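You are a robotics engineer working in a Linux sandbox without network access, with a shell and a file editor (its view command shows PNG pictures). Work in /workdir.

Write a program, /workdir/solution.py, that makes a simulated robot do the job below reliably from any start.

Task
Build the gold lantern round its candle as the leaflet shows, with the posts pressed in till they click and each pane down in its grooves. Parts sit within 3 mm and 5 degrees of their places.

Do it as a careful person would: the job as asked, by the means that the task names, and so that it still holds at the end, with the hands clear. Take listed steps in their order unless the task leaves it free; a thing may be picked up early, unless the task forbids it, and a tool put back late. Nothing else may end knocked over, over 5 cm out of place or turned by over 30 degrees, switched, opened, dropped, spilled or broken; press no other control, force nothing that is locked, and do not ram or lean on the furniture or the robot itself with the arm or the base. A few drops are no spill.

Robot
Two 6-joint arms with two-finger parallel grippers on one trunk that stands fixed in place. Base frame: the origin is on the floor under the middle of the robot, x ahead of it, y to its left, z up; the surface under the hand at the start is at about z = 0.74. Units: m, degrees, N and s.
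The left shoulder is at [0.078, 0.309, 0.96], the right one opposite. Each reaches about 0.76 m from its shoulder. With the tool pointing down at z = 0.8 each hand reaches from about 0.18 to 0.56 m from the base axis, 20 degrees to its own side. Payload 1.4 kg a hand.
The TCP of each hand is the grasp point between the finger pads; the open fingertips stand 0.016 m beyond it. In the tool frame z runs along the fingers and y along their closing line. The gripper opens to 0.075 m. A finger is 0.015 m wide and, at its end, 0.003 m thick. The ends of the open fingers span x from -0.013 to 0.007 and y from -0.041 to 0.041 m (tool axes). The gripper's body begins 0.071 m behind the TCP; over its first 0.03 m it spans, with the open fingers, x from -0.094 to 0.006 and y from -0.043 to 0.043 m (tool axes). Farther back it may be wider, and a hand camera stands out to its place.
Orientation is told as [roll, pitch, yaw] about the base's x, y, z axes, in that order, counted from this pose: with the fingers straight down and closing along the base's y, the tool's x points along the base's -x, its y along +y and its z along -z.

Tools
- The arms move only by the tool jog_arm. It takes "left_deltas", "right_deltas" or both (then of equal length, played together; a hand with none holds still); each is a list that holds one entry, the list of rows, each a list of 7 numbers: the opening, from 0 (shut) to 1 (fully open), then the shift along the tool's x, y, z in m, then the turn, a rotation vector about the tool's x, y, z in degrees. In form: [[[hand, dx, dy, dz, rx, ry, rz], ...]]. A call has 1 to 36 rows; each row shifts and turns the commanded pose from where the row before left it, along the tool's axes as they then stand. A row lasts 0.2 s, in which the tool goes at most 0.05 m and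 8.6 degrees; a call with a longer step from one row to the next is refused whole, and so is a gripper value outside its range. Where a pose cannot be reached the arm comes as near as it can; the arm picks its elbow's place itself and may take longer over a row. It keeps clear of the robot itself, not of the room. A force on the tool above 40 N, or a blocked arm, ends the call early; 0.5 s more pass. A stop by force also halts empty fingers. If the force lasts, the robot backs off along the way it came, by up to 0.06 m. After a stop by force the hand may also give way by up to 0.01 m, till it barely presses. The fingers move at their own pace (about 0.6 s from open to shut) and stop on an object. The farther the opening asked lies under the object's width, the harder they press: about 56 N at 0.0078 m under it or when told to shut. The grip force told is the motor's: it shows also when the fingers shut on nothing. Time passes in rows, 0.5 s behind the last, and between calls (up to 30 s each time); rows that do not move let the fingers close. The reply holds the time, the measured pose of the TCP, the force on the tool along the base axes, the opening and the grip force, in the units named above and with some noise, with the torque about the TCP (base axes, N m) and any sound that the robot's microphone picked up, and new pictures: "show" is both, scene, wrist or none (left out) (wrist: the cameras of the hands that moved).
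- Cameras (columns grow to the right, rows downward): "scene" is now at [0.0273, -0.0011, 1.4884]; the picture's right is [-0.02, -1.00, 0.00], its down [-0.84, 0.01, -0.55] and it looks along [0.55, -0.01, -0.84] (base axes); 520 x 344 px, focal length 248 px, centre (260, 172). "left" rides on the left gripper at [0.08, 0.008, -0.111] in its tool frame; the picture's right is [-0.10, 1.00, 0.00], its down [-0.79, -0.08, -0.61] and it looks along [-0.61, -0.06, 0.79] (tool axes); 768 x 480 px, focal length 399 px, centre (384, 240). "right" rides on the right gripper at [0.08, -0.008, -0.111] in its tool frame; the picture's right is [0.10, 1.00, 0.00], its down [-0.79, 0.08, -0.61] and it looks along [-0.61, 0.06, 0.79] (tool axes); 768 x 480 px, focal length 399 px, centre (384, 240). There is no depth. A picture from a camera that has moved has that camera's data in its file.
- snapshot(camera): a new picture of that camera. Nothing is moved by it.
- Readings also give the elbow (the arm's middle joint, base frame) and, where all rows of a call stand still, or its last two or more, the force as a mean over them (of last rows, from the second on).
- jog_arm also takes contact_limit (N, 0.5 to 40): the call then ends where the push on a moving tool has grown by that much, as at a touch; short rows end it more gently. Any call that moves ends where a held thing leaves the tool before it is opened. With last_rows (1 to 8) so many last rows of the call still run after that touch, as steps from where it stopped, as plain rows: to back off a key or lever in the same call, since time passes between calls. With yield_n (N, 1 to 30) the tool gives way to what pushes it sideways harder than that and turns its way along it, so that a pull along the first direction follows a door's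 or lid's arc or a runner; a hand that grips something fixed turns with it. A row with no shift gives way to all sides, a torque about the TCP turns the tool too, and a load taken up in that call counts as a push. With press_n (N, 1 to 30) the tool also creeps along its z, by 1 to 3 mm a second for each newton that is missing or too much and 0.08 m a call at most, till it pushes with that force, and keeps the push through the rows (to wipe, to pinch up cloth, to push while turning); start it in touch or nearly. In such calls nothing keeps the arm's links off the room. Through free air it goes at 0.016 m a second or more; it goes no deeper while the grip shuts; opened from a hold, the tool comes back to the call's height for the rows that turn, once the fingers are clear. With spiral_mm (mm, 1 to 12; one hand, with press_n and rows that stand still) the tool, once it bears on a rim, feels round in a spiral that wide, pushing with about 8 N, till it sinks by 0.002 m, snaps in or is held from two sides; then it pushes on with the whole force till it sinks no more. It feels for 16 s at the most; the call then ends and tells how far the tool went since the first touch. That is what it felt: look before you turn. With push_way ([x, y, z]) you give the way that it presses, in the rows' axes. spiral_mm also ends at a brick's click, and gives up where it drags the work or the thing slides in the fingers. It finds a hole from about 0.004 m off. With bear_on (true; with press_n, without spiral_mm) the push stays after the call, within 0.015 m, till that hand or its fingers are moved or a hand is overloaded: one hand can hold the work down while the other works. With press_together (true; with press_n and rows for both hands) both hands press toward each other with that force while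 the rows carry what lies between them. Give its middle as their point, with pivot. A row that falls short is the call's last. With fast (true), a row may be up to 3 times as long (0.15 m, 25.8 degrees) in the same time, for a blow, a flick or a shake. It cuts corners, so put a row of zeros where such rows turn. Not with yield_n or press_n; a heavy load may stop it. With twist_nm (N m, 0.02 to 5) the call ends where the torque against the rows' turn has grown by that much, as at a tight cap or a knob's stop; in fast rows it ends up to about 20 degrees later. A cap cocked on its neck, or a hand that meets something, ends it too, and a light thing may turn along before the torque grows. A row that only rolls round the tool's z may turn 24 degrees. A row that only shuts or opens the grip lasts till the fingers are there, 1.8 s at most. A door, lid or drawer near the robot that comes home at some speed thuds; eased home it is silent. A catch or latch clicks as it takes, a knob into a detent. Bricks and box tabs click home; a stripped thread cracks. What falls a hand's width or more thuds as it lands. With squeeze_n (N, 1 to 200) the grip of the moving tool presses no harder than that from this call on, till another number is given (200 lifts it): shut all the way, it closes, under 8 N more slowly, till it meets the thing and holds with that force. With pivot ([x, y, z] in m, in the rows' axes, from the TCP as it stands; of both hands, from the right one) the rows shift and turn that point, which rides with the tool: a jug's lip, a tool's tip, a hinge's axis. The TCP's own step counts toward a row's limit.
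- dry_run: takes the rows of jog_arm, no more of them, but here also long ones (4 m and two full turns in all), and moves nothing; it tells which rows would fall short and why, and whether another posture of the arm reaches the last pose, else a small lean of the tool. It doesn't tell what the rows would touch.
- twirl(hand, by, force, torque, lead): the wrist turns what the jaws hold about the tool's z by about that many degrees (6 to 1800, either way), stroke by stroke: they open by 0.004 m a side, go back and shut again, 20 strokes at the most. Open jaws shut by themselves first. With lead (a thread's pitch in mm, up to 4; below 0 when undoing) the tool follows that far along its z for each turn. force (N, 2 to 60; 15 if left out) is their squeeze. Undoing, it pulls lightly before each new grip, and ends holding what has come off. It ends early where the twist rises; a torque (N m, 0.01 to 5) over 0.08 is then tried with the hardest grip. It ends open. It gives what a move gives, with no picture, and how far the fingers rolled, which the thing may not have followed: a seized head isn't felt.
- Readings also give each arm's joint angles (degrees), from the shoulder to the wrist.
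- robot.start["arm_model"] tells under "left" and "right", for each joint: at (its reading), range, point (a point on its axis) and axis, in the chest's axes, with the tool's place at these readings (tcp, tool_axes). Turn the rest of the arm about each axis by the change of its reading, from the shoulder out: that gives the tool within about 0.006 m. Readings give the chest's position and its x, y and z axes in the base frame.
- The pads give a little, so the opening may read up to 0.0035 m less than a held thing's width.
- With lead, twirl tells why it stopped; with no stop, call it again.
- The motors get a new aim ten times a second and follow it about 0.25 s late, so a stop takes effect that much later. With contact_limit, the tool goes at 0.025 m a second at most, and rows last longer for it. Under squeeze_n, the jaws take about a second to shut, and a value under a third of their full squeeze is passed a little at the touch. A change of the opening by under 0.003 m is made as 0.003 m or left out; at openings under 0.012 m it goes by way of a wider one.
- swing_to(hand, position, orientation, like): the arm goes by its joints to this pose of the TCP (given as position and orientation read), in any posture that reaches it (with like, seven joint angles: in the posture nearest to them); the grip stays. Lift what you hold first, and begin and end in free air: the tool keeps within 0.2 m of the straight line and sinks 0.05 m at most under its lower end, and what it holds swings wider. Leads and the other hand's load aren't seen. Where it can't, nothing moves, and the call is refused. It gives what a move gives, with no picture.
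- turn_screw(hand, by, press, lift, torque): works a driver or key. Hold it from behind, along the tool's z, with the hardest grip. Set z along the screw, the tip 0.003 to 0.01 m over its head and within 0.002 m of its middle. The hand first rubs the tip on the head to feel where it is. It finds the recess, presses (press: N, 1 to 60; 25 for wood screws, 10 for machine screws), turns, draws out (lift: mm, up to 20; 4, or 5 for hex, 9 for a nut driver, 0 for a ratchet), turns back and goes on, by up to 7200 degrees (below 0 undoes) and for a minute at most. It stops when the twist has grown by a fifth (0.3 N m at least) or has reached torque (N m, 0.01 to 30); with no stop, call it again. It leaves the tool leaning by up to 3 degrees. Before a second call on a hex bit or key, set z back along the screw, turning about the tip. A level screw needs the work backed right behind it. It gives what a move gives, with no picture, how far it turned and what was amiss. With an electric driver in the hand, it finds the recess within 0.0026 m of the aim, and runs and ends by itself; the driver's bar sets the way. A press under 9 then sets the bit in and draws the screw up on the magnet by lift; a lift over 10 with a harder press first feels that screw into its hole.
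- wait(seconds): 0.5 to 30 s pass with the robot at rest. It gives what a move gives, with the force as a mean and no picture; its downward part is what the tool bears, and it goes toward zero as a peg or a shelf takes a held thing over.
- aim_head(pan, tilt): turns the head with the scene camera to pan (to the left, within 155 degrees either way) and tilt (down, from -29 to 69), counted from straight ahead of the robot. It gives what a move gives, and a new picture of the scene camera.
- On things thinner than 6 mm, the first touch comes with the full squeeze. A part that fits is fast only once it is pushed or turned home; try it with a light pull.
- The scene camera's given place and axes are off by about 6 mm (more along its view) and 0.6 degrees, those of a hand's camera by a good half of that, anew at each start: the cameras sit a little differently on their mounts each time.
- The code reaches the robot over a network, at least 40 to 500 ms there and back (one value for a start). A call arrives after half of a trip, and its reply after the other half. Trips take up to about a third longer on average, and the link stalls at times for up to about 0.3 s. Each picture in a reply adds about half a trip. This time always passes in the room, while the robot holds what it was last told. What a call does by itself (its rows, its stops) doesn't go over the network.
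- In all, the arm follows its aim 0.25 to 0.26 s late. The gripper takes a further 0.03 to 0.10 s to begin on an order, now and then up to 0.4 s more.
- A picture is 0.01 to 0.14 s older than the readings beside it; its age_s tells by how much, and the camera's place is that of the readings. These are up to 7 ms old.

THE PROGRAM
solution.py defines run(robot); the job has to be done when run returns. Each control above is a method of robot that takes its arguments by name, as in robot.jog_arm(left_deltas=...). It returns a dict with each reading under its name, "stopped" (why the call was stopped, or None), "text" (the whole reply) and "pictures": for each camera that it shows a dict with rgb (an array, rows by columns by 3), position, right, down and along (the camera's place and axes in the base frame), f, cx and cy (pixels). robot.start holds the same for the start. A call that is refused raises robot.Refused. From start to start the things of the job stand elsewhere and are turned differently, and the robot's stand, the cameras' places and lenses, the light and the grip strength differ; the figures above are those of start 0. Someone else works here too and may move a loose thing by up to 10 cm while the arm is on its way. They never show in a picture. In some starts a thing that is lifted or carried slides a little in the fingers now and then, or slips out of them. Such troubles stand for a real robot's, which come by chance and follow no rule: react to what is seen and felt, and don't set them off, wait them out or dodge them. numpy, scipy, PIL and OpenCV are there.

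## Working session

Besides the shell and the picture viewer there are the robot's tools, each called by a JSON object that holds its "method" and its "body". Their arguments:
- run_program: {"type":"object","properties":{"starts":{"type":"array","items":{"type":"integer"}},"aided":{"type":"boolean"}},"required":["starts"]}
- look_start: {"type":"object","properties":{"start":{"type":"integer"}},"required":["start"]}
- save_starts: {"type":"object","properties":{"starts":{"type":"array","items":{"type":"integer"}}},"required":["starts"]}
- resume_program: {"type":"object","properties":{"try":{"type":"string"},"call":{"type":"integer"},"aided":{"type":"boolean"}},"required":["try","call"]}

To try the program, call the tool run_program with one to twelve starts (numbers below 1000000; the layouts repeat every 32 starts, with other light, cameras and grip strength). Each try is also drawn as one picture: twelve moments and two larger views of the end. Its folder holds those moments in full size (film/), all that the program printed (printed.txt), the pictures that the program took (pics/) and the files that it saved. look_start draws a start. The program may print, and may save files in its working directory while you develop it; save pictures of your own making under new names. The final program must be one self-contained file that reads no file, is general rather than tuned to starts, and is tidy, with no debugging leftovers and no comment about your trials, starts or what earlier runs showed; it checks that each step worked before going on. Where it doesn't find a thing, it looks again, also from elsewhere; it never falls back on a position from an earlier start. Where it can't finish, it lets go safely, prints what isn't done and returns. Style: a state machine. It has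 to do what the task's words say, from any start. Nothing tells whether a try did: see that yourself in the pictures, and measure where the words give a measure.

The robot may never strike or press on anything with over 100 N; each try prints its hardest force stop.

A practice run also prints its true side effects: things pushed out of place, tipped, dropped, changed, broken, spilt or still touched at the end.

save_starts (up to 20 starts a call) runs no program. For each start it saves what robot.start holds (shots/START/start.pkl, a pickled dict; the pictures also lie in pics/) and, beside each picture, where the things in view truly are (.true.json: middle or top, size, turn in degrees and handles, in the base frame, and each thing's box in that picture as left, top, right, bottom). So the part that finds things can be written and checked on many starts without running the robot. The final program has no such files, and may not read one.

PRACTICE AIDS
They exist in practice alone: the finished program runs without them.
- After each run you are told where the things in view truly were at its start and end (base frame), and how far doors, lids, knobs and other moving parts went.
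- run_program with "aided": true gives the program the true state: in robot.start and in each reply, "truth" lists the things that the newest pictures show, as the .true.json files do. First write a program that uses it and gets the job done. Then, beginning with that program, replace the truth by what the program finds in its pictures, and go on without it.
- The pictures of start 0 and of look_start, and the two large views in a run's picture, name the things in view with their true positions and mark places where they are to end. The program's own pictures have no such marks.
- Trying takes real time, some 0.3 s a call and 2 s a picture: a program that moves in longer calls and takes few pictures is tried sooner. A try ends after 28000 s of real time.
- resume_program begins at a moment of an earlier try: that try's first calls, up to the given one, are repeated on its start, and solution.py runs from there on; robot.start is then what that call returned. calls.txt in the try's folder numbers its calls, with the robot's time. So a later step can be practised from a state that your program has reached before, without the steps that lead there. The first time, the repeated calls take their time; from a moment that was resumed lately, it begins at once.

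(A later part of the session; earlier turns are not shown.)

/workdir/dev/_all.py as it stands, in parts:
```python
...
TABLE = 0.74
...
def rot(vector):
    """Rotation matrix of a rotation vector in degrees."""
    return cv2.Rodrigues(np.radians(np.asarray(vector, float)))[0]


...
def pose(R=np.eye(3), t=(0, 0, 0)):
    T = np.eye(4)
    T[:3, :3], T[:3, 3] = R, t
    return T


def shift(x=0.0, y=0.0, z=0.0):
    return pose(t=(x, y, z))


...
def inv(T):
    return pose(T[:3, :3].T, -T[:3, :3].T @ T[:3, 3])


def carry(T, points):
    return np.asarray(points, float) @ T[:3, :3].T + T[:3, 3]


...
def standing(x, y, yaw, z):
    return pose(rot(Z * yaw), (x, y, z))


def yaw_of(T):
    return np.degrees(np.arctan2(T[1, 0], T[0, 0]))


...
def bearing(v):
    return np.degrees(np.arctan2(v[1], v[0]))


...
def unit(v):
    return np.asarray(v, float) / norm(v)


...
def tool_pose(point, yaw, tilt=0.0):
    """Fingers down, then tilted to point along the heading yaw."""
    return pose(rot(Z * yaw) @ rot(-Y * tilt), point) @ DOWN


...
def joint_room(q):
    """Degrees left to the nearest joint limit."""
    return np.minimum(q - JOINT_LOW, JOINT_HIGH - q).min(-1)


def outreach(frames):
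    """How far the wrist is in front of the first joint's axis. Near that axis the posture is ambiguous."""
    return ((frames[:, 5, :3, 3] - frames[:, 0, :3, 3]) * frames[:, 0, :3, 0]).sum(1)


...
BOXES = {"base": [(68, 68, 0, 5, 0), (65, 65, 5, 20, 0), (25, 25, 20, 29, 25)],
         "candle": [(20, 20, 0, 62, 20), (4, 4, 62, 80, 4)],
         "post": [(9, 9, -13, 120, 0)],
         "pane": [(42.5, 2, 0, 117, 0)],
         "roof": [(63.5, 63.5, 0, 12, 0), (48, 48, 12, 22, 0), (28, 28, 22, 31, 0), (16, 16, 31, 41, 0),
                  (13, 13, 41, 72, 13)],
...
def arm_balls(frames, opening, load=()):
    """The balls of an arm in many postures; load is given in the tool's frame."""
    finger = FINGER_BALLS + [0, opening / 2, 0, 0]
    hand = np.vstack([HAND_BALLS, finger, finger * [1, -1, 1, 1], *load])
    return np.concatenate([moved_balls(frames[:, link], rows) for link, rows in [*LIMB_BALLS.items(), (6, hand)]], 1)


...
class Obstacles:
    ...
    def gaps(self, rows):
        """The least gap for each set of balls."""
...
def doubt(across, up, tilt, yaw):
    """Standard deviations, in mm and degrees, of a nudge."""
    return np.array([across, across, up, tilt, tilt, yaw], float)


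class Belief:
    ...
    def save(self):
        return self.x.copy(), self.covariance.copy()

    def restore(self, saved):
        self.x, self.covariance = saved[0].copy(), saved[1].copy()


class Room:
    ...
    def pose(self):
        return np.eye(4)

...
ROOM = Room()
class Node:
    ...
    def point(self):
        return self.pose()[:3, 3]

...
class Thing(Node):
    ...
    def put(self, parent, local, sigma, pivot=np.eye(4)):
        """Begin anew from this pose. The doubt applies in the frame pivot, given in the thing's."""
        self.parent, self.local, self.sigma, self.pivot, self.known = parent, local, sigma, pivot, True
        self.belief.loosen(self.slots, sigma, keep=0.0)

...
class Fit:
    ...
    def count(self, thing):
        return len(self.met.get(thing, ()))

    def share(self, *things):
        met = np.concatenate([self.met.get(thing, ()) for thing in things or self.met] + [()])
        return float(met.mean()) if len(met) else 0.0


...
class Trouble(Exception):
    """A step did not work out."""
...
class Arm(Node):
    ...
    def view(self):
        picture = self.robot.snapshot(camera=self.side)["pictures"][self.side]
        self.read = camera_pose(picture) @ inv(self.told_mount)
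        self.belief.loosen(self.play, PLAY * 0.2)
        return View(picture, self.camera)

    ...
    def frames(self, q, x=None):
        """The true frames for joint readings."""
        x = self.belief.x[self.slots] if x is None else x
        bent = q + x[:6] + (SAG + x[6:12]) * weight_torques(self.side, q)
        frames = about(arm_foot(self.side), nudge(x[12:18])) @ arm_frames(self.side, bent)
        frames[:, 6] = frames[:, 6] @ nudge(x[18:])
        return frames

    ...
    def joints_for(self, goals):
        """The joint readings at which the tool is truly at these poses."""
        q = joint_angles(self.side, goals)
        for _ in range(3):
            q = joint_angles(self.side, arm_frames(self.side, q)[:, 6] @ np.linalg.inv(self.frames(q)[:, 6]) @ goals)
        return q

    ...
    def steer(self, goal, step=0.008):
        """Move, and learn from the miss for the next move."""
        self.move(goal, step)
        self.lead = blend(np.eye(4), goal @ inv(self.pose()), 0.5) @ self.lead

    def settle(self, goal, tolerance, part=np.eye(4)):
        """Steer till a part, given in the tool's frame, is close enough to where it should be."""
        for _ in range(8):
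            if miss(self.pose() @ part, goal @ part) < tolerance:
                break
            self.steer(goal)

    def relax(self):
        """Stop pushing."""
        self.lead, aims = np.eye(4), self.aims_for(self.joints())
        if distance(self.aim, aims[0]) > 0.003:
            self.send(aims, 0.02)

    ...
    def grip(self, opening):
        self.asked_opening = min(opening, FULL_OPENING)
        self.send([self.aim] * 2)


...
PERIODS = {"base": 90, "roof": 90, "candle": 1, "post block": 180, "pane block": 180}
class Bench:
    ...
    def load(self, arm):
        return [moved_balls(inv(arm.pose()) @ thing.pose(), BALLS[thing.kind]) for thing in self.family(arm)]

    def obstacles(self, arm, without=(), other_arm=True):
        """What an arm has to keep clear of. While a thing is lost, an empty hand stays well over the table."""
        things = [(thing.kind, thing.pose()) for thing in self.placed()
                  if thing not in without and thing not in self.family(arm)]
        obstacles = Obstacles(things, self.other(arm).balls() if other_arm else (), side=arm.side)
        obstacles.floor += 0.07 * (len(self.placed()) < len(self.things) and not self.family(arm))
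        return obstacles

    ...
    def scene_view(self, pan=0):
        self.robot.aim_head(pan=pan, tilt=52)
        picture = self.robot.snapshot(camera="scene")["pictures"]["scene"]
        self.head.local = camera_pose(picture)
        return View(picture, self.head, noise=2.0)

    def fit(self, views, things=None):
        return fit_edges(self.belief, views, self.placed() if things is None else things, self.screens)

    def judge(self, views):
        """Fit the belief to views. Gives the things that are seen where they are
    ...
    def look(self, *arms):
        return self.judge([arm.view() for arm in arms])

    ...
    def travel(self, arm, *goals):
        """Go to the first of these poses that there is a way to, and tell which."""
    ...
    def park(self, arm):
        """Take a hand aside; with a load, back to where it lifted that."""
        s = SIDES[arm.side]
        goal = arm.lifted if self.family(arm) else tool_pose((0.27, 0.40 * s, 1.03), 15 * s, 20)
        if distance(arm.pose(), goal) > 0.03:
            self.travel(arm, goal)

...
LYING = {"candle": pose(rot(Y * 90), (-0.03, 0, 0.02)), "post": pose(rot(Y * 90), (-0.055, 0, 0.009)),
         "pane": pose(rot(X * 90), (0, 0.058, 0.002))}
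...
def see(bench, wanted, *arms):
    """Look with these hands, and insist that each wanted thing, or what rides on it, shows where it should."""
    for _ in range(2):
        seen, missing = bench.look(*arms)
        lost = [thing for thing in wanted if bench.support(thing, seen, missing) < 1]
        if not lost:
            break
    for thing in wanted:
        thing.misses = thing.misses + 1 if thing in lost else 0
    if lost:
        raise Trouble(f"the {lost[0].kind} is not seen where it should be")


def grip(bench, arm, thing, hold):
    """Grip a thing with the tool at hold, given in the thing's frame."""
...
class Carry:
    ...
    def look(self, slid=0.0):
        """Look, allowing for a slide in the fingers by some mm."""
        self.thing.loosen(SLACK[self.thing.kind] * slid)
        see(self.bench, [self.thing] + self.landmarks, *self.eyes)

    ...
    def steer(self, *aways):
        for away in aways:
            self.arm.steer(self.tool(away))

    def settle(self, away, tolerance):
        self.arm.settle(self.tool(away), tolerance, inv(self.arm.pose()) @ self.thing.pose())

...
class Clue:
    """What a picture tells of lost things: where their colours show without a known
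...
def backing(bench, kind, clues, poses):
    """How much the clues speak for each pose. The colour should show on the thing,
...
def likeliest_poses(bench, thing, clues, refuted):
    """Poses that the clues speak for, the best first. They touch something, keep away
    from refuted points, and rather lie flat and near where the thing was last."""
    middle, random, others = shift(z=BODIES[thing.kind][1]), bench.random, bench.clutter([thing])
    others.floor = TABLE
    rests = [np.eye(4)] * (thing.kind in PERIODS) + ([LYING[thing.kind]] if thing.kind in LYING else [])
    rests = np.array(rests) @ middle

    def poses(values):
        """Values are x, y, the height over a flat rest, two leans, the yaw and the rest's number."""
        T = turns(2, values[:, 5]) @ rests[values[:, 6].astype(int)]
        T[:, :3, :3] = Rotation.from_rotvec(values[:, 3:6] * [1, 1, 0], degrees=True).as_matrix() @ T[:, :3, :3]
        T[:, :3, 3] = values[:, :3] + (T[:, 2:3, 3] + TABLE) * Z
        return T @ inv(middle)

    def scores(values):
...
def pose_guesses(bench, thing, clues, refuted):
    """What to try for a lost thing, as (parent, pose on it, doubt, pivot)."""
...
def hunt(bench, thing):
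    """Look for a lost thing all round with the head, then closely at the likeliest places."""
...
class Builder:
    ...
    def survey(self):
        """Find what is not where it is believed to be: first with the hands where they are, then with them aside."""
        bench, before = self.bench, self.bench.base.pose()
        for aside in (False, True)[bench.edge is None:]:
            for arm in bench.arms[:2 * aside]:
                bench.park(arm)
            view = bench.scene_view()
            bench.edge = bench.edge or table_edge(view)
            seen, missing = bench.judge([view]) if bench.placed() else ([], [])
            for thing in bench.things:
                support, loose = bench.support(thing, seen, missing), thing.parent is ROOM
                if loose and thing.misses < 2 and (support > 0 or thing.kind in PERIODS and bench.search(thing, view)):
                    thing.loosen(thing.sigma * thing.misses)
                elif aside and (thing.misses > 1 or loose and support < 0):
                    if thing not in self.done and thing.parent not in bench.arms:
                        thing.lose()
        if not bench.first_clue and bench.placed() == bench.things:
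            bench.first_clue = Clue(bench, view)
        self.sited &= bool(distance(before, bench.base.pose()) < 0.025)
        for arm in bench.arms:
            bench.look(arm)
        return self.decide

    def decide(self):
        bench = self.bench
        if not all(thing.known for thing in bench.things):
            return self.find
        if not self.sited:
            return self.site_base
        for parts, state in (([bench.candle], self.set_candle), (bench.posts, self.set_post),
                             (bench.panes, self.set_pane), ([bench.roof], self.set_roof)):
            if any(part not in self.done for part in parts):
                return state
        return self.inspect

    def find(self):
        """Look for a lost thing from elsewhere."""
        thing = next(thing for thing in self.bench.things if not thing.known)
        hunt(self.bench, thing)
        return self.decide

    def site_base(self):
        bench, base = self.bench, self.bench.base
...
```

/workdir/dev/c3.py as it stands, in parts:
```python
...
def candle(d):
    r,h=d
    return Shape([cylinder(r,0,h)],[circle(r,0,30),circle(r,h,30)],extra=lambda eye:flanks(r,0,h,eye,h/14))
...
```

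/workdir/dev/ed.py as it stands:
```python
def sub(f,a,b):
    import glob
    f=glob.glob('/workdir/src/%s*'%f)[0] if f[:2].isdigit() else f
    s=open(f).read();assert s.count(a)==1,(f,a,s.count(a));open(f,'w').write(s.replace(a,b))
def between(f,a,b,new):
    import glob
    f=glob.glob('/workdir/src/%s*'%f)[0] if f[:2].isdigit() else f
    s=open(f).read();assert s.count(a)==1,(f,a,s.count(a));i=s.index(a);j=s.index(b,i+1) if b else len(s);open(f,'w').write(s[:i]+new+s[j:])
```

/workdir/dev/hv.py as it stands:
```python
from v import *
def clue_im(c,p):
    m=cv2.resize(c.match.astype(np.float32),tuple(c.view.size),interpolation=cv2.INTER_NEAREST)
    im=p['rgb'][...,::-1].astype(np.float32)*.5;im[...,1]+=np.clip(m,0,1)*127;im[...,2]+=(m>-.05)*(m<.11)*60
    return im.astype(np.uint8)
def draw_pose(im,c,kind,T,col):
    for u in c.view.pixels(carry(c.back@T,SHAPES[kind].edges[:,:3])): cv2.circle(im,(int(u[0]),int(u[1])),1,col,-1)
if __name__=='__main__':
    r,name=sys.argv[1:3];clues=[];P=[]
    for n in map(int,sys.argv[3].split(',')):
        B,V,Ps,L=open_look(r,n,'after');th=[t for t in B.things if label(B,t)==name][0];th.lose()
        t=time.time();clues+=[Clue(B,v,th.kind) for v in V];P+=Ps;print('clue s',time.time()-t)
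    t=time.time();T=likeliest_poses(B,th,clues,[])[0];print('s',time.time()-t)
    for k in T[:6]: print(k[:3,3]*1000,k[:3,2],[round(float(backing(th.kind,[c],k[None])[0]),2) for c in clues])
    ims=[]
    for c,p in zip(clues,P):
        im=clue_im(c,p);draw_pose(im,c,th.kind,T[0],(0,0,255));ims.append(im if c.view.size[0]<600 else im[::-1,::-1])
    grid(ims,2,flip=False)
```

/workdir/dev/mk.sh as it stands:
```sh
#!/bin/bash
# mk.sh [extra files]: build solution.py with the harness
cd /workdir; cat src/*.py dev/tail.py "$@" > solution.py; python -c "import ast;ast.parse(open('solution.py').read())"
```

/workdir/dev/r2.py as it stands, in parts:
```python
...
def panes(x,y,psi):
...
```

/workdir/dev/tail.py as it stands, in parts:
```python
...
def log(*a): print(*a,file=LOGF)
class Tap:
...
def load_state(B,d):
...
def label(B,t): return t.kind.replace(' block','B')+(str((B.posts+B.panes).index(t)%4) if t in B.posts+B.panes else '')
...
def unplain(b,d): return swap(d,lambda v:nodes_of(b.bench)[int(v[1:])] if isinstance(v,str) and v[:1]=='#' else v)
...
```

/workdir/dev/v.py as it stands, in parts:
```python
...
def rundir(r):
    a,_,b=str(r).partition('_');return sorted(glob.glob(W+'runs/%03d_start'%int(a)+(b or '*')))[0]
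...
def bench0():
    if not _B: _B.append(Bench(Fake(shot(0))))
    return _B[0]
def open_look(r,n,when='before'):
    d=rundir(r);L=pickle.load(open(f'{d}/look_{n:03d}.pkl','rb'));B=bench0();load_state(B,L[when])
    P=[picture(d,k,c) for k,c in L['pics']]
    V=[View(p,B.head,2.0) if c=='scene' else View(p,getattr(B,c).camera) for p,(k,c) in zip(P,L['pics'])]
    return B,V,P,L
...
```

```bash
cd /workdir/dev; cat > /tmp/e.py <<'E'
from ed import *
sub('56','''    for thing in wanted:
        thing.misses = thing.misses + 1 if thing in lost else 0
''','''    for thing in {*wanted, *seen, *missing}:
        thing.misses = thing.misses + 1 if thing in lost + missing and thing not in seen else 0
''')
sub('60','''                    if thing not in self.done and thing.parent not in bench.arms:
''','''                    if (thing not in self.done or thing is bench.candle) and thing.parent not in bench.arms:
''')
sub('60','''        if not self.sited:
            return self.site_base
        for parts''','''        if bench.candle.misses > 2:
            raise Trouble("the candle is no longer seen in its place")
        if not self.sited:
            return self.site_base
        for parts''')
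sub('60','''        hunt(self.bench, thing)
''','''        hunt(self.bench, thing)
        if thing in self.done and thing.parent is ROOM:
            self.done.remove(thing)
''')
sub('58','''    rests = [np.eye(4)] * (thing.kind in PERIODS) + ([LYING[thing.kind]] if thing.kind in LYING else [])
    rests = np.array(rests) @ middle
''','''    upright = shift(z=-BOXES[thing.kind][0][2] / 1000)
    rests = np.array([upright, LYING.get(thing.kind, upright)]) @ middle
''')
sub('48','0.07 * (len','0.115 * (len')
E
python /tmp/e.py; cat > hv3.py <<'E'
from hv import *
r,name=sys.argv[1:3];clues=[]
for n in map(int,sys.argv[3].split(',')):
    B,V,Ps,L=open_look(r,n+5000,'before');th=[t for t in B.things if label(B,t)==name][0]
    t=time.time();clues+=[Clue(B,v) for v in V]
t=time.time();T,fl=likeliest_poses(B,th,clues,[]);print('s',time.time()-t)
for k,f in zip(T[:6],fl): print(k[:3,3]*1000,k[:3,2],f,[round(float(backing(B,th.kind,[c],k[None])[0]),2) for c in clues])
for g in pose_guesses(B,th,clues,[]):
    s=B.belief.save();th.put(*g);f=B.fit(V);print(th.point()*1000,th.pose()[:3,2],yaw_of(th.pose()),f.count(th),f.share(th));B.belief.restore(s)
E
python hv3.py 026_3 post0 133
```

```text
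s 0.656984806060791
[540.97 188.62 749.  ] [-0.52 -0.85  0.  ] True [-0.02, -0.17, 0.97]
[534.63 183.16 749.  ] [-0.5  -0.87  0.  ] True [-0.02, -0.2, 1.0]
[477.1   83.76 749.  ] [0.51 0.86 0.  ] True [0.0, -0.22, 1.0]
[540.76 193.14 749.  ] [-0.49 -0.87  0.  ] True [-0.02, -0.15, 0.97]
[541.43 194.24 749.  ] [-0.5  -0.87  0.  ] True [-0.05, -0.14, 0.97]
[481.3   90.07 749.  ] [0.52 0.85 0.  ] True [-0.02, -0.2, 0.99]
[482.3   93.76 748.99] [0.56 0.83 0.  ] 131.5860299824695 155 0.2064516129032258
[541.4  180.86 749.01] [-0.55 -0.83 -0.  ] -125.42074017026344 159 0.2641509433962264
[541.34 180.72 749.  ] [-0.55 -0.83 -0.  ] 52.31827119028719 160 0.275
[482.34  92.85 748.93] [0.52 0.85 0.  ] -110.59532238963769 137 0.20437956204379562
[544.72 187.45 748.99] [-0.52 -0.86 -0.  ] 115.32113678242774 147 0.25170068027210885
[492.83  94.11 748.88] [0.47 0.88 0.  ] -90.25876968141695 147 0.30612244897959184
[488.92 105.41 749.05] [ 0.53  0.85 -0.  ] -170.55244507640828 131 0.183206106870229
[544.24 195.7  749.  ] [-0.52 -0.86 -0.  ] -158.72210914108473 128 0.203125Traceback (most recent call last):
  File "/tmp/e.py", line 1, in <module>
    from ed import *
ModuleNotFoundError: No module named 'ed'
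```

```bash
cd /workdir/dev; PYTHONPATH=. python /tmp/e.py; python hv3.py 026_3 post0 133;  python hv3.py 026_3 post0 133,141
```

```text
s 0.6856577396392822
[441.31   5.66 753.  ] [0. 0. 1.] True [-0.17, 0.91, 0.94]
[441.61   5.01 753.  ] [0. 0. 1.] True [-0.15, 0.91, 0.93]
[441.64   5.73 753.  ] [0. 0. 1.] True [-0.16, 0.92, 0.97]
[442.14   5.82 753.  ] [0. 0. 1.] True [-0.19, 0.92, 0.94]
[441.32   5.83 753.  ] [0. 0. 1.] True [-0.16, 0.92, 0.97]
[441.48   6.09 753.  ] [0. 0. 1.] True [-0.14, 0.88, 0.97]
[440.48   4.26 753.06] [ 0. -0.  1.] 123.71276058751441 310 0.9
[440.52   4.09 753.09] [ 0. -0.  1.] -146.90873319198474 312 0.8846153846153846
[440.55   6.18 752.95] [-0.01  0.01  1.  ] -43.17192042736521 271 0.7453874538745388
[440.67   4.13 753.08] [ 0. -0.  1.] -146.751152186734 311 0.8906752411575563
s 1.0554287433624268
[441.47   4.97 753.  ] [0. 0. 1.] True [-0.12, 0.96, 0.94, -0.08, 0.93, 0.93]
[441.29   4.5  753.  ] [0. 0. 1.] True [-0.08, 0.9, 0.92, -0.1, 0.93, 0.94]
[441.28   4.44 753.  ] [0. 0. 1.] True [-0.08, 0.86, 0.93, -0.1, 0.94, 0.94]
[441.09   4.12 753.  ] [0. 0. 1.] True [-0.09, 0.88, 0.93, -0.1, 0.94, 0.94]
[440.82   4.13 753.  ] [0. 0. 1.] True [-0.08, 0.86, 0.93, -0.1, 0.95, 0.96]
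[441.63   5.08 753.  ] [0. 0. 1.] True [-0.16, 0.92, 0.94, -0.08, 0.91, 0.94]
[440.5    3.87 752.99] [ 0. -0.  1.] -147.7322683074354 305 0.9278688524590164
[440.43   3.84 752.96] [ 0. -0.  1.] -57.709351102283485 305 0.9311475409836065
[440.42   3.71 752.96] [ 0. -0.  1.] -57.97949528846751 305 0.9278688524590164
[440.39   3.7  752.97] [ 0. -0.  1.] -58.01654028288875 305 0.9245901639344263
```

```bash
cd /workdir/dev; cat > x_lib.py <<'E'
def resumed(robot,path):
    robot=Tap(robot)
    st=robot.start;robot.start=pickle.load(open('/workdir/shots/0/start.pkl','rb'));b=Builder(robot);robot.start=st
    d,pl,name=pickle.load(open('/workdir/runs/'+path,'rb'));load_state(b.bench,d);b.__dict__.update(unplain(b,pl));return b
def truth_of(b,name='trellis pane'):
    log('   TRUTH',[(np.round(np.array(t['centre'])*1000,1).tolist(),t.get('yaw'),np.round(np.array(t['foot_top_z'])*1000,1).tolist()) for t in b.robot.truth or [] if t['name']==name and t['centre'][2]<.8])
E
cat > x_corner.py <<'E'
def run(robot):
    b=resumed(robot,'026_start7/state_759.pkl');B=b.bench;p=B.panes[3];a=B.right
    B.park(B.left);opts=[]
    for sx,z in itertools.product((-1,1),(0,1)):
        c=carry(p.pose(),[sx*.0424,0,z*.117]);d=p.pose()[:3,:3]@unit([-sx,0,1-2*z]);d[2]=0
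        for s in (1,-1):
            T=tool_pose((0,0,0),bearing(d*s),0);e=carry(T,[.0068*-s if s==1 else .0068,0,.0155]) if s==-1 else carry(T,[-.005,0,.0155])
            T[:3,3]=c*[1,1,0]+d*.028+Z*(TABLE+.0005)-e
            q=a.joints_for(T);g=B.obstacles(a,[p]);g.floor=0
            gap=g.gaps(arm_balls(a.frames(q),.075))[0];log(sx,z,s,T[:3,3],joint_room(q),gap,outreach(a.frames(q)))
            opts.append((min(joint_room(q)[0]/20,gap/.02,1)-.3*(s==1),T))
    T=max(opts,key=lambda o:o[0])[1];rel=inv(p.pose())@T
    a.asked_opening=.075;B.travel(a,shift(z=.04)@T);B.look(a)
    a.settle(shift(z=.012)@p.pose()@rel,.002);B.look(a);a.settle(p.pose()@rel,.001);B.look(a);truth_of(b)
    b.robot.jog_arm(right_deltas=[[[0]+[0]*6]*5],squeeze_n=6);a.asked_opening=0;a.grip(0);B.look(a);truth_of(b)
    b.robot.jog_arm(right_deltas=[[[0]+[0]*6]*5],squeeze_n=200);a.grip(0);B.look(a);truth_of(b)
    a.steer(shift(z=.03)@a.pose());B.look(a);B.scene_view();truth_of(b)
E
./mk.sh dev/x_lib.py dev/x_corner.py
```

```text
(no output)
```

{"method": "resume_program", "body": {"try": "026_start7", "call": 759, "aided": true}}

```text
start 7: the program ran to its end; ended at 890 s after 19 calls; force stops 0; side effects: none; picture: runs/027_start7/film.png
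truly, at the start (base frame, m): lantern base middle [0.49, -0.167, 0.754], turned 59.0 degrees; lantern candle middle [0.442, 0.015, 0.78], turned -29.0 degrees; lantern roof middle [0.324, 0.282, 0.776], turned 71.0 degrees; trellis pane middle [0.341, -0.42, 0.804], turned -80.0 degrees; trellis pane middle [0.39, -0.411, 0.804], turned -80.0 degrees; trellis pane middle [0.44, -0.403, 0.804], turned -80.0 degrees; trellis pane middle [0.489, -0.395, 0.804], turned -80.0 degrees; lantern post middle [0.577, 0.244, 0.813], turned -101.0 degrees; lantern post middle [0.565, 0.185, 0.813], turned -101.0 degrees; lantern post middle [0.553, 0.127, 0.813], turned -101.0 degrees; lantern post middle [0.541, 0.068, 0.813], turned -101.0 degrees; slotted block middle [0.415, -0.407, 0.753], turned -80.0 degrees; post block middle [0.559, 0.156, 0.75], turned -101.0 degrees
truly, at the end (base frame, m): lantern base middle [0.315, -0.086, 0.754], turned 90.0 degrees; lantern candle middle [0.315, -0.087, 0.8], turned -33.0 degrees; lantern roof middle [0.324, 0.282, 0.776], turned 71.0 degrees; trellis pane middle [0.363, -0.087, 0.818], turned 90.0 degrees; trellis pane middle [0.314, -0.038, 0.818], turned 0.0 degrees; trellis pane middle [0.316, -0.134, 0.818], turned 0.0 degrees; trellis pane middle [0.234, -0.195, 0.742], turned 79.0 degrees; lantern post middle [0.363, -0.134, 0.814], turned 0.0 degrees; lantern post middle [0.363, -0.038, 0.814], turned 90.0 degrees; lantern post middle [0.267, -0.038, 0.814], turned 180.0 degrees; lantern post middle [0.267, -0.134, 0.814], turned -180.0 degrees; slotted block middle [0.415, -0.407, 0.753], turned -80.0 degrees
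```

```bash
cd /workdir; sed 's/  */ /g' runs/027_start7/log.txt | cut -c1-220; ls runs/027_start7/pics | tail
```

```text
 2 t870.3 l 24 rows sum [ 107.1 544.5 -106.5] at [ 270.5 406.9 1034.4] F [0.6, 0.6, 0.5] op 0.0751 
-1 0 1 [ 0.2 -0.23 0.76] [23.45] -0.04699967511183005 [0.2]
-1 0 -1 [ 0.2 -0.23 0.76] [-61.57] -0.03138832936592254 [0.11]
-1 1 1 [ 0.29 -0.25 0.76] [24.79] -0.005848705930349179 [0.22]
-1 1 -1 [ 0.29 -0.25 0.76] [33.47] 0.004440368856774957 [0.24]
1 0 1 [ 0.22 -0.18 0.76] [21.45] -0.01623236685245871 [0.19]
1 0 -1 [ 0.22 -0.17 0.76] [25.34] -0.01100004345886217 [0.21]
1 1 1 [ 0.3 -0.2 0.76] [-57.07] -0.02134802008819962 [0.21]
1 1 -1 [ 0.3 -0.19 0.76] [48.18] -0.017911547940582924 [0.3]
 4 t875.9 r 22 rows sum [-30.3 31.9 57.4] at [ 283.2 -247.9 796.8] F [-1.5, 0.3, 0.6] op 0.0745 
 5 LOOK r base:38/0.95 paneB:36/1.00 post3:20/0.75 pane2:22/0.50 pane3:156/0.97 0.1s
 6 t877.5 r 4 rows sum [ 2.6 2.1 28.8] at [ 285. -244.5 767.5] F [0.2, -0.7, 0.7] op 0.0745 
 miss [1.3 1.01 0.96] [ 0.43 -0.12 -0.04] lead [-0.65 -0.51 -0.48]
 settle 1 calls, left [ 0.2 1.64 -0.96 -0.32 0.31 0.04]
 7 LOOK r base:37/0.95 paneB:2/1.00 post3:4/0.50 pane2:9/0.22 pane3:157/0.88 0.1s
 8 t878.6 r 2 rows sum [-0.3 -1.4 12.4] at [ 283.4 -245.6 756.1] F [-1.0, -0.8, 2.6] op 0.0745 
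 miss [ 0.22 -0.06 1.57] [ 0.17 -0.14 -0.18] lead [-0.78 -0.54 -1.25]
 settle 1 calls, left [-0.16 0.16 -1.57 -0.21 0.07 0.18]
 9 LOOK r base:33/0.97 pane2:7/0.43 pane3:164/0.87 0.1s
 TRUTH [([247.0, -209.0, 742.0], 75.0, [740.0, 744.0])]
 10 t883.1 r 5 rows sum [0 0 0] at [ 283.6 -247.5 755.9] F [0.0, -1.6, 5.6] op 0.0348 {'squeeze_n': 6}
 11 t884.2 r 2 rows sum [0. 0. 0.] at [ 285.7 -249.3 755.9] F [-0.6, -1.7, 4.2] op 0.0246 
 SHIFT pane3 [ 2.43 -0.25 -7.64 -0.36 3.07 -0.24]
 12 LOOK r base:26/1.00 pane3:121/0.80 0.1s
 TRUTH [([240.0, -200.0, 742.0], 78.0, [740.0, 744.0])]
 13 t885.7 r 5 rows sum [0 0 0] at [ 288.8 -251. 756.2] F [1.2, -0.6, 2.1] op 0.0 stopped in row 4 (right hand): the held thing left the tool; the commanded pose is now the measured one ['stopped in row 4 (right hand): t
 14 t886.7 r 2 rows sum [0. 0. 0.] at [ 289.2 -251.5 756.1] F [0.3, -0.1, -0.2] op 0.0 
 SHIFT pane3 [-3.13 -0.15 -5.69 -0.22 2.77 0.1 ]
 15 LOOK r base:19/1.00 pane3:97/0.80 0.1s
 TRUTH [([235.0, -195.0, 742.0], 79.0, [740.0, 744.0])]
 16 t888.5 r 5 rows sum [ -7.9 3.3 -30.6] at [ 292.5 -254.2 785.5] F [0.1, 0.7, -1.4] op 0.0 
 miss [ 1.99 -2.15 -0.22] [-1.13 -0.74 -0.54] lead [-1.72 0.67 -0.99]
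 SHIFT base [-5.87 1.94 -0. -0. -0. -1.4 ]
 SHIFT pane3 [ 4.88 -0.01 -2.94 0.17 -1.36 -0.12]
 17 LOOK r base:23/0.96 paneB:3/1.00 post3:7/0.57 pane2:1/1.00 pane3:89/0.80 0.1s
 TRUTH [([234.0, -195.0, 742.0], 79.0, [740.0, 744.0])]
827_right.json
827_right.png
830_right.json
830_right.png
832_right.json
832_right.png
833_scene.json
833_scene.png
834_scene.json
834_scene.png
```

```bash
cd /workdir/dev; cat > x_slide.py <<'E'
TIPS=shift(.001,0,.0155)
def run(robot):
    b=resumed(robot,'026_start7/state_759.pkl');B=b.bench;p=B.panes[3];a=B.right
    B.park(B.left);log('edge',B.edge)
    def centre(): return carry(p.pose(),[0,0,.0585])*[1,1,0]+Z*(TABLE+.004)
    def axis(): return bearing(p.pose()[:3,2])
    for goal,turn in(((.27,-.25),0),((.32,-.25),45),((.32,-.25),30)):
        c=centre();opts=[]
        for yaw in range(-90,91,15):
            path=np.array([tool_pose(c+(np.r_[goal,c[2]]-c)*k,yaw+turn*k,0)@inv(TIPS) for k in np.linspace(0,1,6)])
            q=a.joints_for(path);g=B.obstacles(a,[p]);g.floor=0
            gap=g.gaps(arm_balls(a.frames(q),.066)).min();opts.append((min(joint_room(q).min()/20,gap/.02),yaw,path))
        _,yaw,path=max(opts,key=lambda o:o[0]);log('best',_,yaw)
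        a.asked_opening=.066;B.travel(a,shift(z=.03)@path[0]);B.look(a);truth_of(b)
        a.settle(shift(z=.004)@path[0],.002);a.weight=-5;a.steer(path[0]);start=a.pose()
        for T in path[1:]: a.steer(T)
        D=a.pose()@inv(start);D=standing(*(a.point()-rot(Z*yaw_of(D))@start[:3,3])[:2],yaw_of(D),0)
        a.weight=0;a.relax();a.steer(shift(z=.03)@a.pose())
        mid=Z*.0585;T=D@p.pose();log('expected',carry(T,mid)*1000,bearing(T[:3,2]));p.put(ROOM,T,doubt(10,.3,.3,15),pose(T[:3,:3].T,mid));B.judge([a.view(),B.scene_view()]);log('seen',centre()*1000,axis());truth_of(b)
E
./mk.sh dev/x_lib.py dev/x_slide.py
```

```text
(no output)
```

{"method": "resume_program", "body": {"try": "026_start7", "call": 759, "aided": true}}

```text
start 7: the program ran to its end; ended at 920 s after 47 calls; force stops 0; side effects: none; picture: runs/028_start7/film.png
truly, at the start (base frame, m): lantern base middle [0.49, -0.167, 0.754], turned 59.0 degrees; lantern candle middle [0.442, 0.015, 0.78], turned -29.0 degrees; lantern roof middle [0.324, 0.282, 0.776], turned 71.0 degrees; trellis pane middle [0.341, -0.42, 0.804], turned -80.0 degrees; trellis pane middle [0.39, -0.411, 0.804], turned -80.0 degrees; trellis pane middle [0.44, -0.403, 0.804], turned -80.0 degrees; trellis pane middle [0.489, -0.395, 0.804], turned -80.0 degrees; lantern post middle [0.577, 0.244, 0.813], turned -101.0 degrees; lantern post middle [0.565, 0.185, 0.813], turned -101.0 degrees; lantern post middle [0.553, 0.127, 0.813], turned -101.0 degrees; lantern post middle [0.541, 0.068, 0.813], turned -101.0 degrees; slotted block middle [0.415, -0.407, 0.753], turned -80.0 degrees; post block middle [0.559, 0.156, 0.75], turned -101.0 degrees
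truly, at the end (base frame, m): lantern base middle [0.317, -0.09, 0.754], turned 93.0 degrees; lantern candle middle [0.316, -0.09, 0.8], turned -31.0 degrees; lantern roof middle [0.324, 0.282, 0.776], turned 71.0 degrees; trellis pane middle [0.365, -0.088, 0.818], turned 93.0 degrees; trellis pane middle [0.314, -0.042, 0.818], turned 3.0 degrees; trellis pane middle [0.319, -0.138, 0.818], turned 3.0 degrees; trellis pane middle [0.317, -0.248, 0.742], turned 123.0 degrees; lantern post middle [0.367, -0.135, 0.814], turned 3.0 degrees; lantern post middle [0.362, -0.039, 0.814], turned 93.0 degrees; lantern post middle [0.266, -0.044, 0.814], turned -177.0 degrees; lantern post middle [0.271, -0.14, 0.814], turned -177.0 degrees; slotted block middle [0.415, -0.407, 0.753], turned -80.0 degrees; lantern leaflet middle [0.748, -0.116, 0.873], turned -93.0 degrees
```

```bash
cd /workdir; sed 's/  */ /g' runs/028_start7/log.txt | cut -c1-200 | grep -v "miss "
```

```text
 2 t870.2 l 24 rows sum [ 107.1 544.5 -106.5] at [ 270.7 407.3 1034.5] F [0.4, 0.4, 0.7] op 0.0751 
edge 0.19199999999999984
best 0.8289463273530115 -60
 4 t878.1 r 31 rows sum [21.9 -3.4 59.5] at [ 251.4 -211.1 791.7] F [0.8, -0.7, 0.0] op 0.0655 
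 5 LOOK r base:57/0.93 candle:5/1.00 post0:57/0.95 pane0:2/0.50 pane3:256/0.89 0.1s
 TRUTH [([247.0, -209.0, 742.0], 75.0, [740.0, 744.0])]
 6 t879.7 r 4 rows sum [ 1.7 2. 26.3] at [ 249.6 -209.6 763.8] F [-0.4, -0.4, 1.6] op 0.0655 
 settle 1 calls, left [-0.57 0.53 -1.11 0.02 -0.18 -0.15]
 7 t880.7 r 2 rows sum [-2.9 -5.3 8.6] at [ 249.6 -211.9 760. ] F [-1.3, -1.2, 7.9] op 0.0655 
 8 t881.7 r 2 rows sum [-7.4 0.2 0.8] at [ 250.2 -213.9 759.8] F [-0.5, 1.2, 4.0] op 0.0655 
 9 t882.7 r 2 rows sum [-11. 0.2 0.5] at [ 252.8 -221.4 759.8] F [-1.5, 1.7, 8.2] op 0.0655 
 10 t883.7 r 2 rows sum [-11.6 0.6 0.3] at [ 256.6 -230.1 759.7] F [-1.4, 2.8, 6.7] op 0.0655 
 11 t884.6 r 2 rows sum [-11.2 0.7 0.5] at [ 260.3 -238.8 759.7] F [-0.9, 1.3, 6.3] op 0.0655 
 12 t885.6 r 2 rows sum [-10.9 0.8 0.6] at [ 264.1 -246.9 759.6] F [-0.5, 2.1, 9.7] op 0.0655 
 13 t886.6 r 2 rows sum [13.9 -0.6 -7.8] at [ 261.7 -245.8 761. ] F [1.2, -0.7, -0.6] op 0.0655 
 14 t888.2 r 5 rows sum [ 2.9 -2. -31.3] at [ 261. -245.7 791.1] F [-0.8, -0.5, -1.4] op 0.0655 
expected [ 265.77 -244.33 741.33] -14.159771095154563
 17 LOOK s s base:119/0.82 roof:60/1.00 postB:71/0.80 paneB:45/0.76 candle:14/1.00 post0:33/0.61 post1:21/0.62 post2:21/0.86 post3:29/0.62 pane0:45/0.89 pane1:8/0.75 pane2:40/0.65 pane3:316/0.84 0.3s
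seen [ 265.33 -242.83 744. ] -14.194308838004556
 TRUTH [([261.0, -242.0, 742.0], 75.0, [740.0, 744.0])]
best 0.8861350443282938 -60
 19 t890.7 r 1 rows sum [3.4 2.8 2.1] at [ 263. -242.2 790.3] F [0.1, 0.0, -0.3] op 0.0655 
 20 LOOK r base:49/0.96 paneB:16/1.00 post0:18/0.67 post3:13/0.62 pane2:21/0.38 pane3:263/0.87 0.1s
 TRUTH [([261.0, -242.0, 742.0], 75.0, [740.0, 744.0])]
 21 t892.2 r 4 rows sum [-0.5 0.4 26.1] at [ 263.8 -241.7 765.8] F [0.1, 0.6, 0.2] op 0.0655 
 settle 1 calls, left [-0.27 0.98 -3.03 -0.2 0.24 -0.12]
 22 t893.4 r 3 rows sum [-2.2 -4.9 9.6] at [ 262.3 -244.7 760. ] F [-1.0, -1.6, 10.4] op 0.0653 
 23 t895.2 r 6 rows sum [-5.5 10.2 0.8] at [ 266.7 -245.9 760.1] F [-1.8, -3.1, 8.6] op 0.0655 
 24 t897.0 r 6 rows sum [-9.1 11.6 0.8] at [ 277.4 -242.8 759.6] F [-2.6, -2.2, 10.9] op 0.0655 
 25 t898.7 r 6 rows sum [-12.2 8.4 0.6] at [ 289.5 -244.1 759.3] F [-1.6, 0.1, 7.0] op 0.0655 
 26 t900.5 r 6 rows sum [-12.6 6. 0.6] at [ 301. -246.2 759.2] F [-2.0, -0.5, 7.5] op 0.0655 
 27 t902.3 r 6 rows sum [-12.6 4.1 0.6] at [ 315.4 -248.8 759.2] F [-2.9, -0.1, 6.0] op 0.0655 
 28 t903.3 r 2 rows sum [11.5 -2.7 -9.1] at [ 314.4 -248.8 760.2] F [0.4, -0.4, 0.0] op 0.0655 
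 29 t904.7 r 4 rows sum [ 1.4 -0.3 -30.9] at [ 314.4 -248.3 790.5] F [1.8, 0.8, -0.6] op 0.0655 
expected [ 317.62 -248.06 741.37] 30.493769743400954
 SHIFT pane3 [ 22.86 0.12 -2.59 0.11 -15.97 0.07]
 32 LOOK s s base:123/0.74 roof:60/1.00 postB:71/0.80 paneB:97/0.92 candle:14/1.00 post0:46/0.76 post1:21/0.62 post2:21/0.86 post3:79/0.89 pane0:45/0.80 pane1:8/0.75 pane2:84/0.60 pane3:296/0.85 0.3s
seen [ 310.02 -244.7 744. ] 14.524732174365383
 TRUTH [([305.0, -244.0, 742.0], 104.0, [740.0, 744.0])]
best 1.7052694984089902 -15
 34 t907.2 r 1 rows sum [10.1 2.3 1.9] at [ 305.4 -244.9 789.6] F [0.8, -0.6, -1.6] op 0.0655 
 35 LOOK r base:58/0.74 paneB:55/0.96 post0:47/0.91 post3:60/0.98 pane2:70/0.56 pane3:250/0.83 0.1s
 TRUTH [([305.0, -244.0, 742.0], 104.0, [740.0, 744.0])]
 36 t908.7 r 4 rows sum [ 0.1 0.8 26. ] at [ 306.3 -242.3 765.4] F [0.7, 0.5, 1.2] op 0.0655 
 settle 1 calls, left [-0.62 0.38 -3.04 -0.04 -0.26 -0.02]
 37 t909.7 r 2 rows sum [ 0.3 -2.5 10.7] at [ 305.9 -243.7 759.4] F [-0.4, -1.1, 5.7] op 0.0655 
 38 t910.9 r 3 rows sum [-1.7 0.4 0.6] at [ 304.7 -243.7 759.3] F [-0.6, 0.1, 4.8] op 0.0655 
 39 t912.3 r 4 rows sum [-3.4 -0. 0.6] at [ 305. -245.4 759.4] F [0.6, 0.7, 5.2] op 0.0655 
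 40 t913.7 r 4 rows sum [-4. -0. 0.6] at [ 306.2 -246.1 759.2] F [-1.3, 0.2, 7.7] op 0.0655 
 41 t915.0 r 4 rows sum [-4.2 -0.6 0.5] at [ 310.5 -247.3 759. ] F [-1.2, 0.6, 8.1] op 0.0655 
 42 t916.4 r 4 rows sum [-2.7 -0.8 0.5] at [ 313.1 -247.3 759.1] F [-0.2, -0.6, 7.8] op 0.0655 
 43 t917.4 r 2 rows sum [ 7.3 0.7 -10.3] at [ 311.7 -248.1 760.5] F [-0.2, -0.8, 0.5] op 0.0655 
 44 t919.0 r 5 rows sum [ 1.9 -0.3 -31.3] at [ 309.8 -248.1 789. ] F [1.2, 0.9, -1.0] op 0.0655 
expected [ 317.98 -248.59 741.37] 44.203011994966836
 SHIFT pane3 [ 8.8 0.07 3.67 0.11 -11.03 -0. ]
 47 LOOK s s base:130/0.86 roof:60/1.00 postB:71/0.80 paneB:87/0.92 candle:14/1.00 post0:80/0.79 post1:21/0.62 post2:21/0.86 post3:20/0.65 pane0:46/0.85 pane1:8/0.75 pane2:89/0.58 pane3:337/0.74 0.3s
seen [ 321.49 -248.5 744. ] 33.17555082880144
 TRUTH [([317.0, -248.0, 742.0], 123.0, [740.0, 744.0])]
```

```bash
cd /workdir; ls runs/028_start7/film runs/028_start7/pics | tail -42 | tr '\n' ' '; python - <<'E'
import cv2,glob,numpy as np
fs=sorted(glob.glob('/workdir/runs/028_start7/pics/*_scene.png'),key=lambda f:int(f.split('/')[-1].split('_')[0]))[-6::2]
ims=[cv2.resize(cv2.imread(f)[110:300,200:440],None,fx=2.6,fy=2.6,interpolation=cv2.INTER_CUBIC) for f in fs]
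cv2.imwrite('/workdir/view/a.png',np.hstack(ims));print(fs)
E
```

```text
runs/028_start7/film: 00_865s.png 01_889s.png 02_889s.png 03_889s.png 04_906s.png 05_906s.png 06_906s.png 07_906s.png 08_920s.png 09_920s.png 10_920s.png 11_920s.png  runs/028_start7/pics: 815_right.json 815_right.png 820_right.json 820_right.png 830_right.json 830_right.png 831_scene.json 831_scene.png 832_scene.json 832_scene.png 835_right.json 835_right.png 845_right.json 845_right.png 846_scene.json 846_scene.png 847_scene.json 847_scene.png 850_right.json 850_right.png 860_right.json 860_right.png 861_scene.json 861_scene.png 862_scene.json 862_scene.png ['/workdir/runs/028_start7/pics/831_scene.png', '/workdir/runs/028_start7/pics/846_scene.png', '/workdir/runs/028_start7/pics/861_scene.png']
```

```bash
cd /workdir; python - <<'E'
import cv2,numpy as np
d='/workdir/runs/028_start7/pics/'
a=[cv2.resize(cv2.imread(d+f'{n}_scene.png')[110:300,200:440],(560,443),interpolation=cv2.INTER_CUBIC) for n in (832,847,862)]
b=[cv2.resize(cv2.imread(d+f'{n}_right.png')[::-1,::-1],(560,350)) for n in (835,845,860)]
cv2.imwrite('/workdir/view/a.png',np.vstack([np.hstack(a),np.hstack(b)]))
E
```

```text
(no output)
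```

View /workdir/view/a.png

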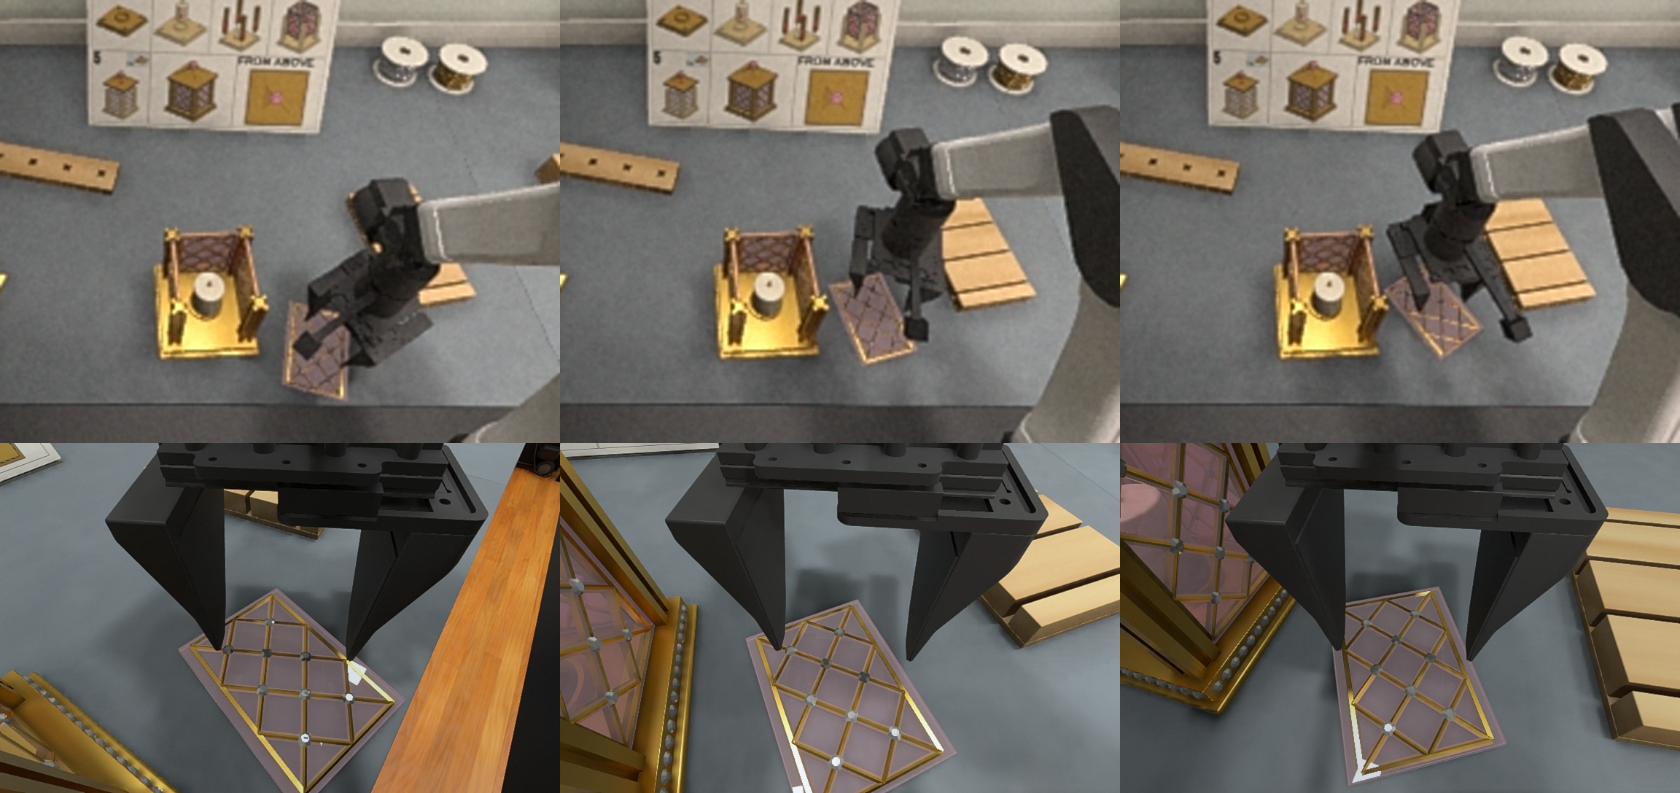

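```bash
cd /workdir/dev; cat > /tmp/q.py <<'E'
from v import *
B=bench0()
for r,ns in(('027_7',(5,7,9,12,15,17)),('028_7',(5,17,20,32,35,47))):
  for n in ns:
    L=pickle.load(open(rundir(r)+'/look_%03d.pkl'%n,'rb'))
    for w in('before','after'):
        load_state(B,L[w]);print(r,n,w,B.base.point()*1000,round(yaw_of(B.base.pose()),1),np.sqrt(np.diag(B.belief.covariance)[B.base.slots]),end=' ')
    print()
E
PYTHONPATH=. python /tmp/q.py; sed -n '762,766p' ../runs/028_start7/calls.txt | cut -c1-300
```

```text
762 871.4 s dry_run
763 878.1 s jog_arm
764 878.2 s snapshot
765 879.7 s jog_arm
766 880.7 s jog_armTraceback (most recent call last):
  File "/tmp/q.py", line 1, in <module>
    from v import *
  File "/workdir/dev/v.py", line 1, in <module>
    from load import *
  File "/workdir/dev/load.py", line 5, in <module>
    from _all import *
  File "/workdir/dev/_all.py", line 4, in <module>
    import cv2
ModuleNotFoundError: No module named 'cv2'
```

```bash
cd /workdir/dev; echo $PYTHONPATH; cp /tmp/q.py q.py; python q.py
```

```text
027_7 5 before [320.25 -89.88 739.98] 3.5 [1.23 1.19 0.08 0.03 0.03 0.24] 027_7 5 after [320.29 -89.83 739.98] 3.5 [1.23 1.19 0.08 0.03 0.03 0.24] 
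027_7 7 before [320.29 -89.83 739.98] 3.5 [1.23 1.19 0.08 0.03 0.03 0.24] 027_7 7 after [320.29 -89.86 739.98] 3.5 [1.23 1.19 0.08 0.03 0.03 0.24] 
027_7 9 before [320.29 -89.86 739.98] 3.5 [1.23 1.19 0.08 0.03 0.03 0.24] 027_7 9 after [320.3  -89.89 739.98] 3.5 [1.23 1.19 0.08 0.03 0.03 0.24] 
027_7 12 before [320.3  -89.89 739.98] 3.5 [1.23 1.19 0.08 0.03 0.03 0.24] 027_7 12 after [321.49 -90.02 739.98] 2.8 [7.11 3.25 0.13 0.06 0.06 1.17] 
027_7 15 before [321.49 -90.02 739.98] 2.8 [7.11 3.25 0.13 0.06 0.06 1.17] 027_7 15 after [321.48 -89.93 739.98] 2.6 [7.11 3.24 0.13 0.06 0.06 1.16] 
027_7 17 before [321.48 -89.93 739.98] 2.6 [7.11 3.24 0.13 0.06 0.06 1.16] 027_7 17 after [315.53 -88.26 739.98] 1.2 [3.09 1.98 0.13 0.06 0.06 0.56] 
028_7 5 before [320.25 -89.88 739.98] 3.5 [1.23 1.19 0.08 0.03 0.03 0.24] 028_7 5 after [320.32 -89.87 739.98] 3.5 [1.23 1.19 0.08 0.03 0.03 0.24] 
028_7 17 before [320.32 -89.87 739.98] 3.5 [1.23 1.19 0.08 0.03 0.03 0.24] 028_7 17 after [320.26 -89.89 739.98] 3.5 [1.21 1.18 0.07 0.03 0.03 0.24] 
028_7 20 before [320.26 -89.89 739.98] 3.5 [1.21 1.18 0.07 0.03 0.03 0.24] 028_7 20 after [320.27 -89.9  739.98] 3.5 [1.21 1.18 0.07 0.03 0.03 0.24] 
028_7 32 before [320.27 -89.9  739.98] 3.5 [1.21 1.18 0.07 0.03 0.03 0.24] 028_7 32 after [320.34 -89.99 739.98] 3.5 [1.2  1.17 0.07 0.03 0.03 0.24] 
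028_7 35 before [320.34 -89.99 739.98] 3.5 [1.2  1.17 0.07 0.03 0.03 0.24] 028_7 35 after [320.37 -89.97 739.98] 3.6 [1.2  1.17 0.07 0.03 0.03 0.24] 
028_7 47 before [320.37 -89.97 739.98] 3.6 [1.2  1.17 0.07 0.03 0.03 0.24] 028_7 47 after [320.28 -90.03 739.98] 3.6 [1.19 1.16 0.07 0.03 0.03 0.23] 
```

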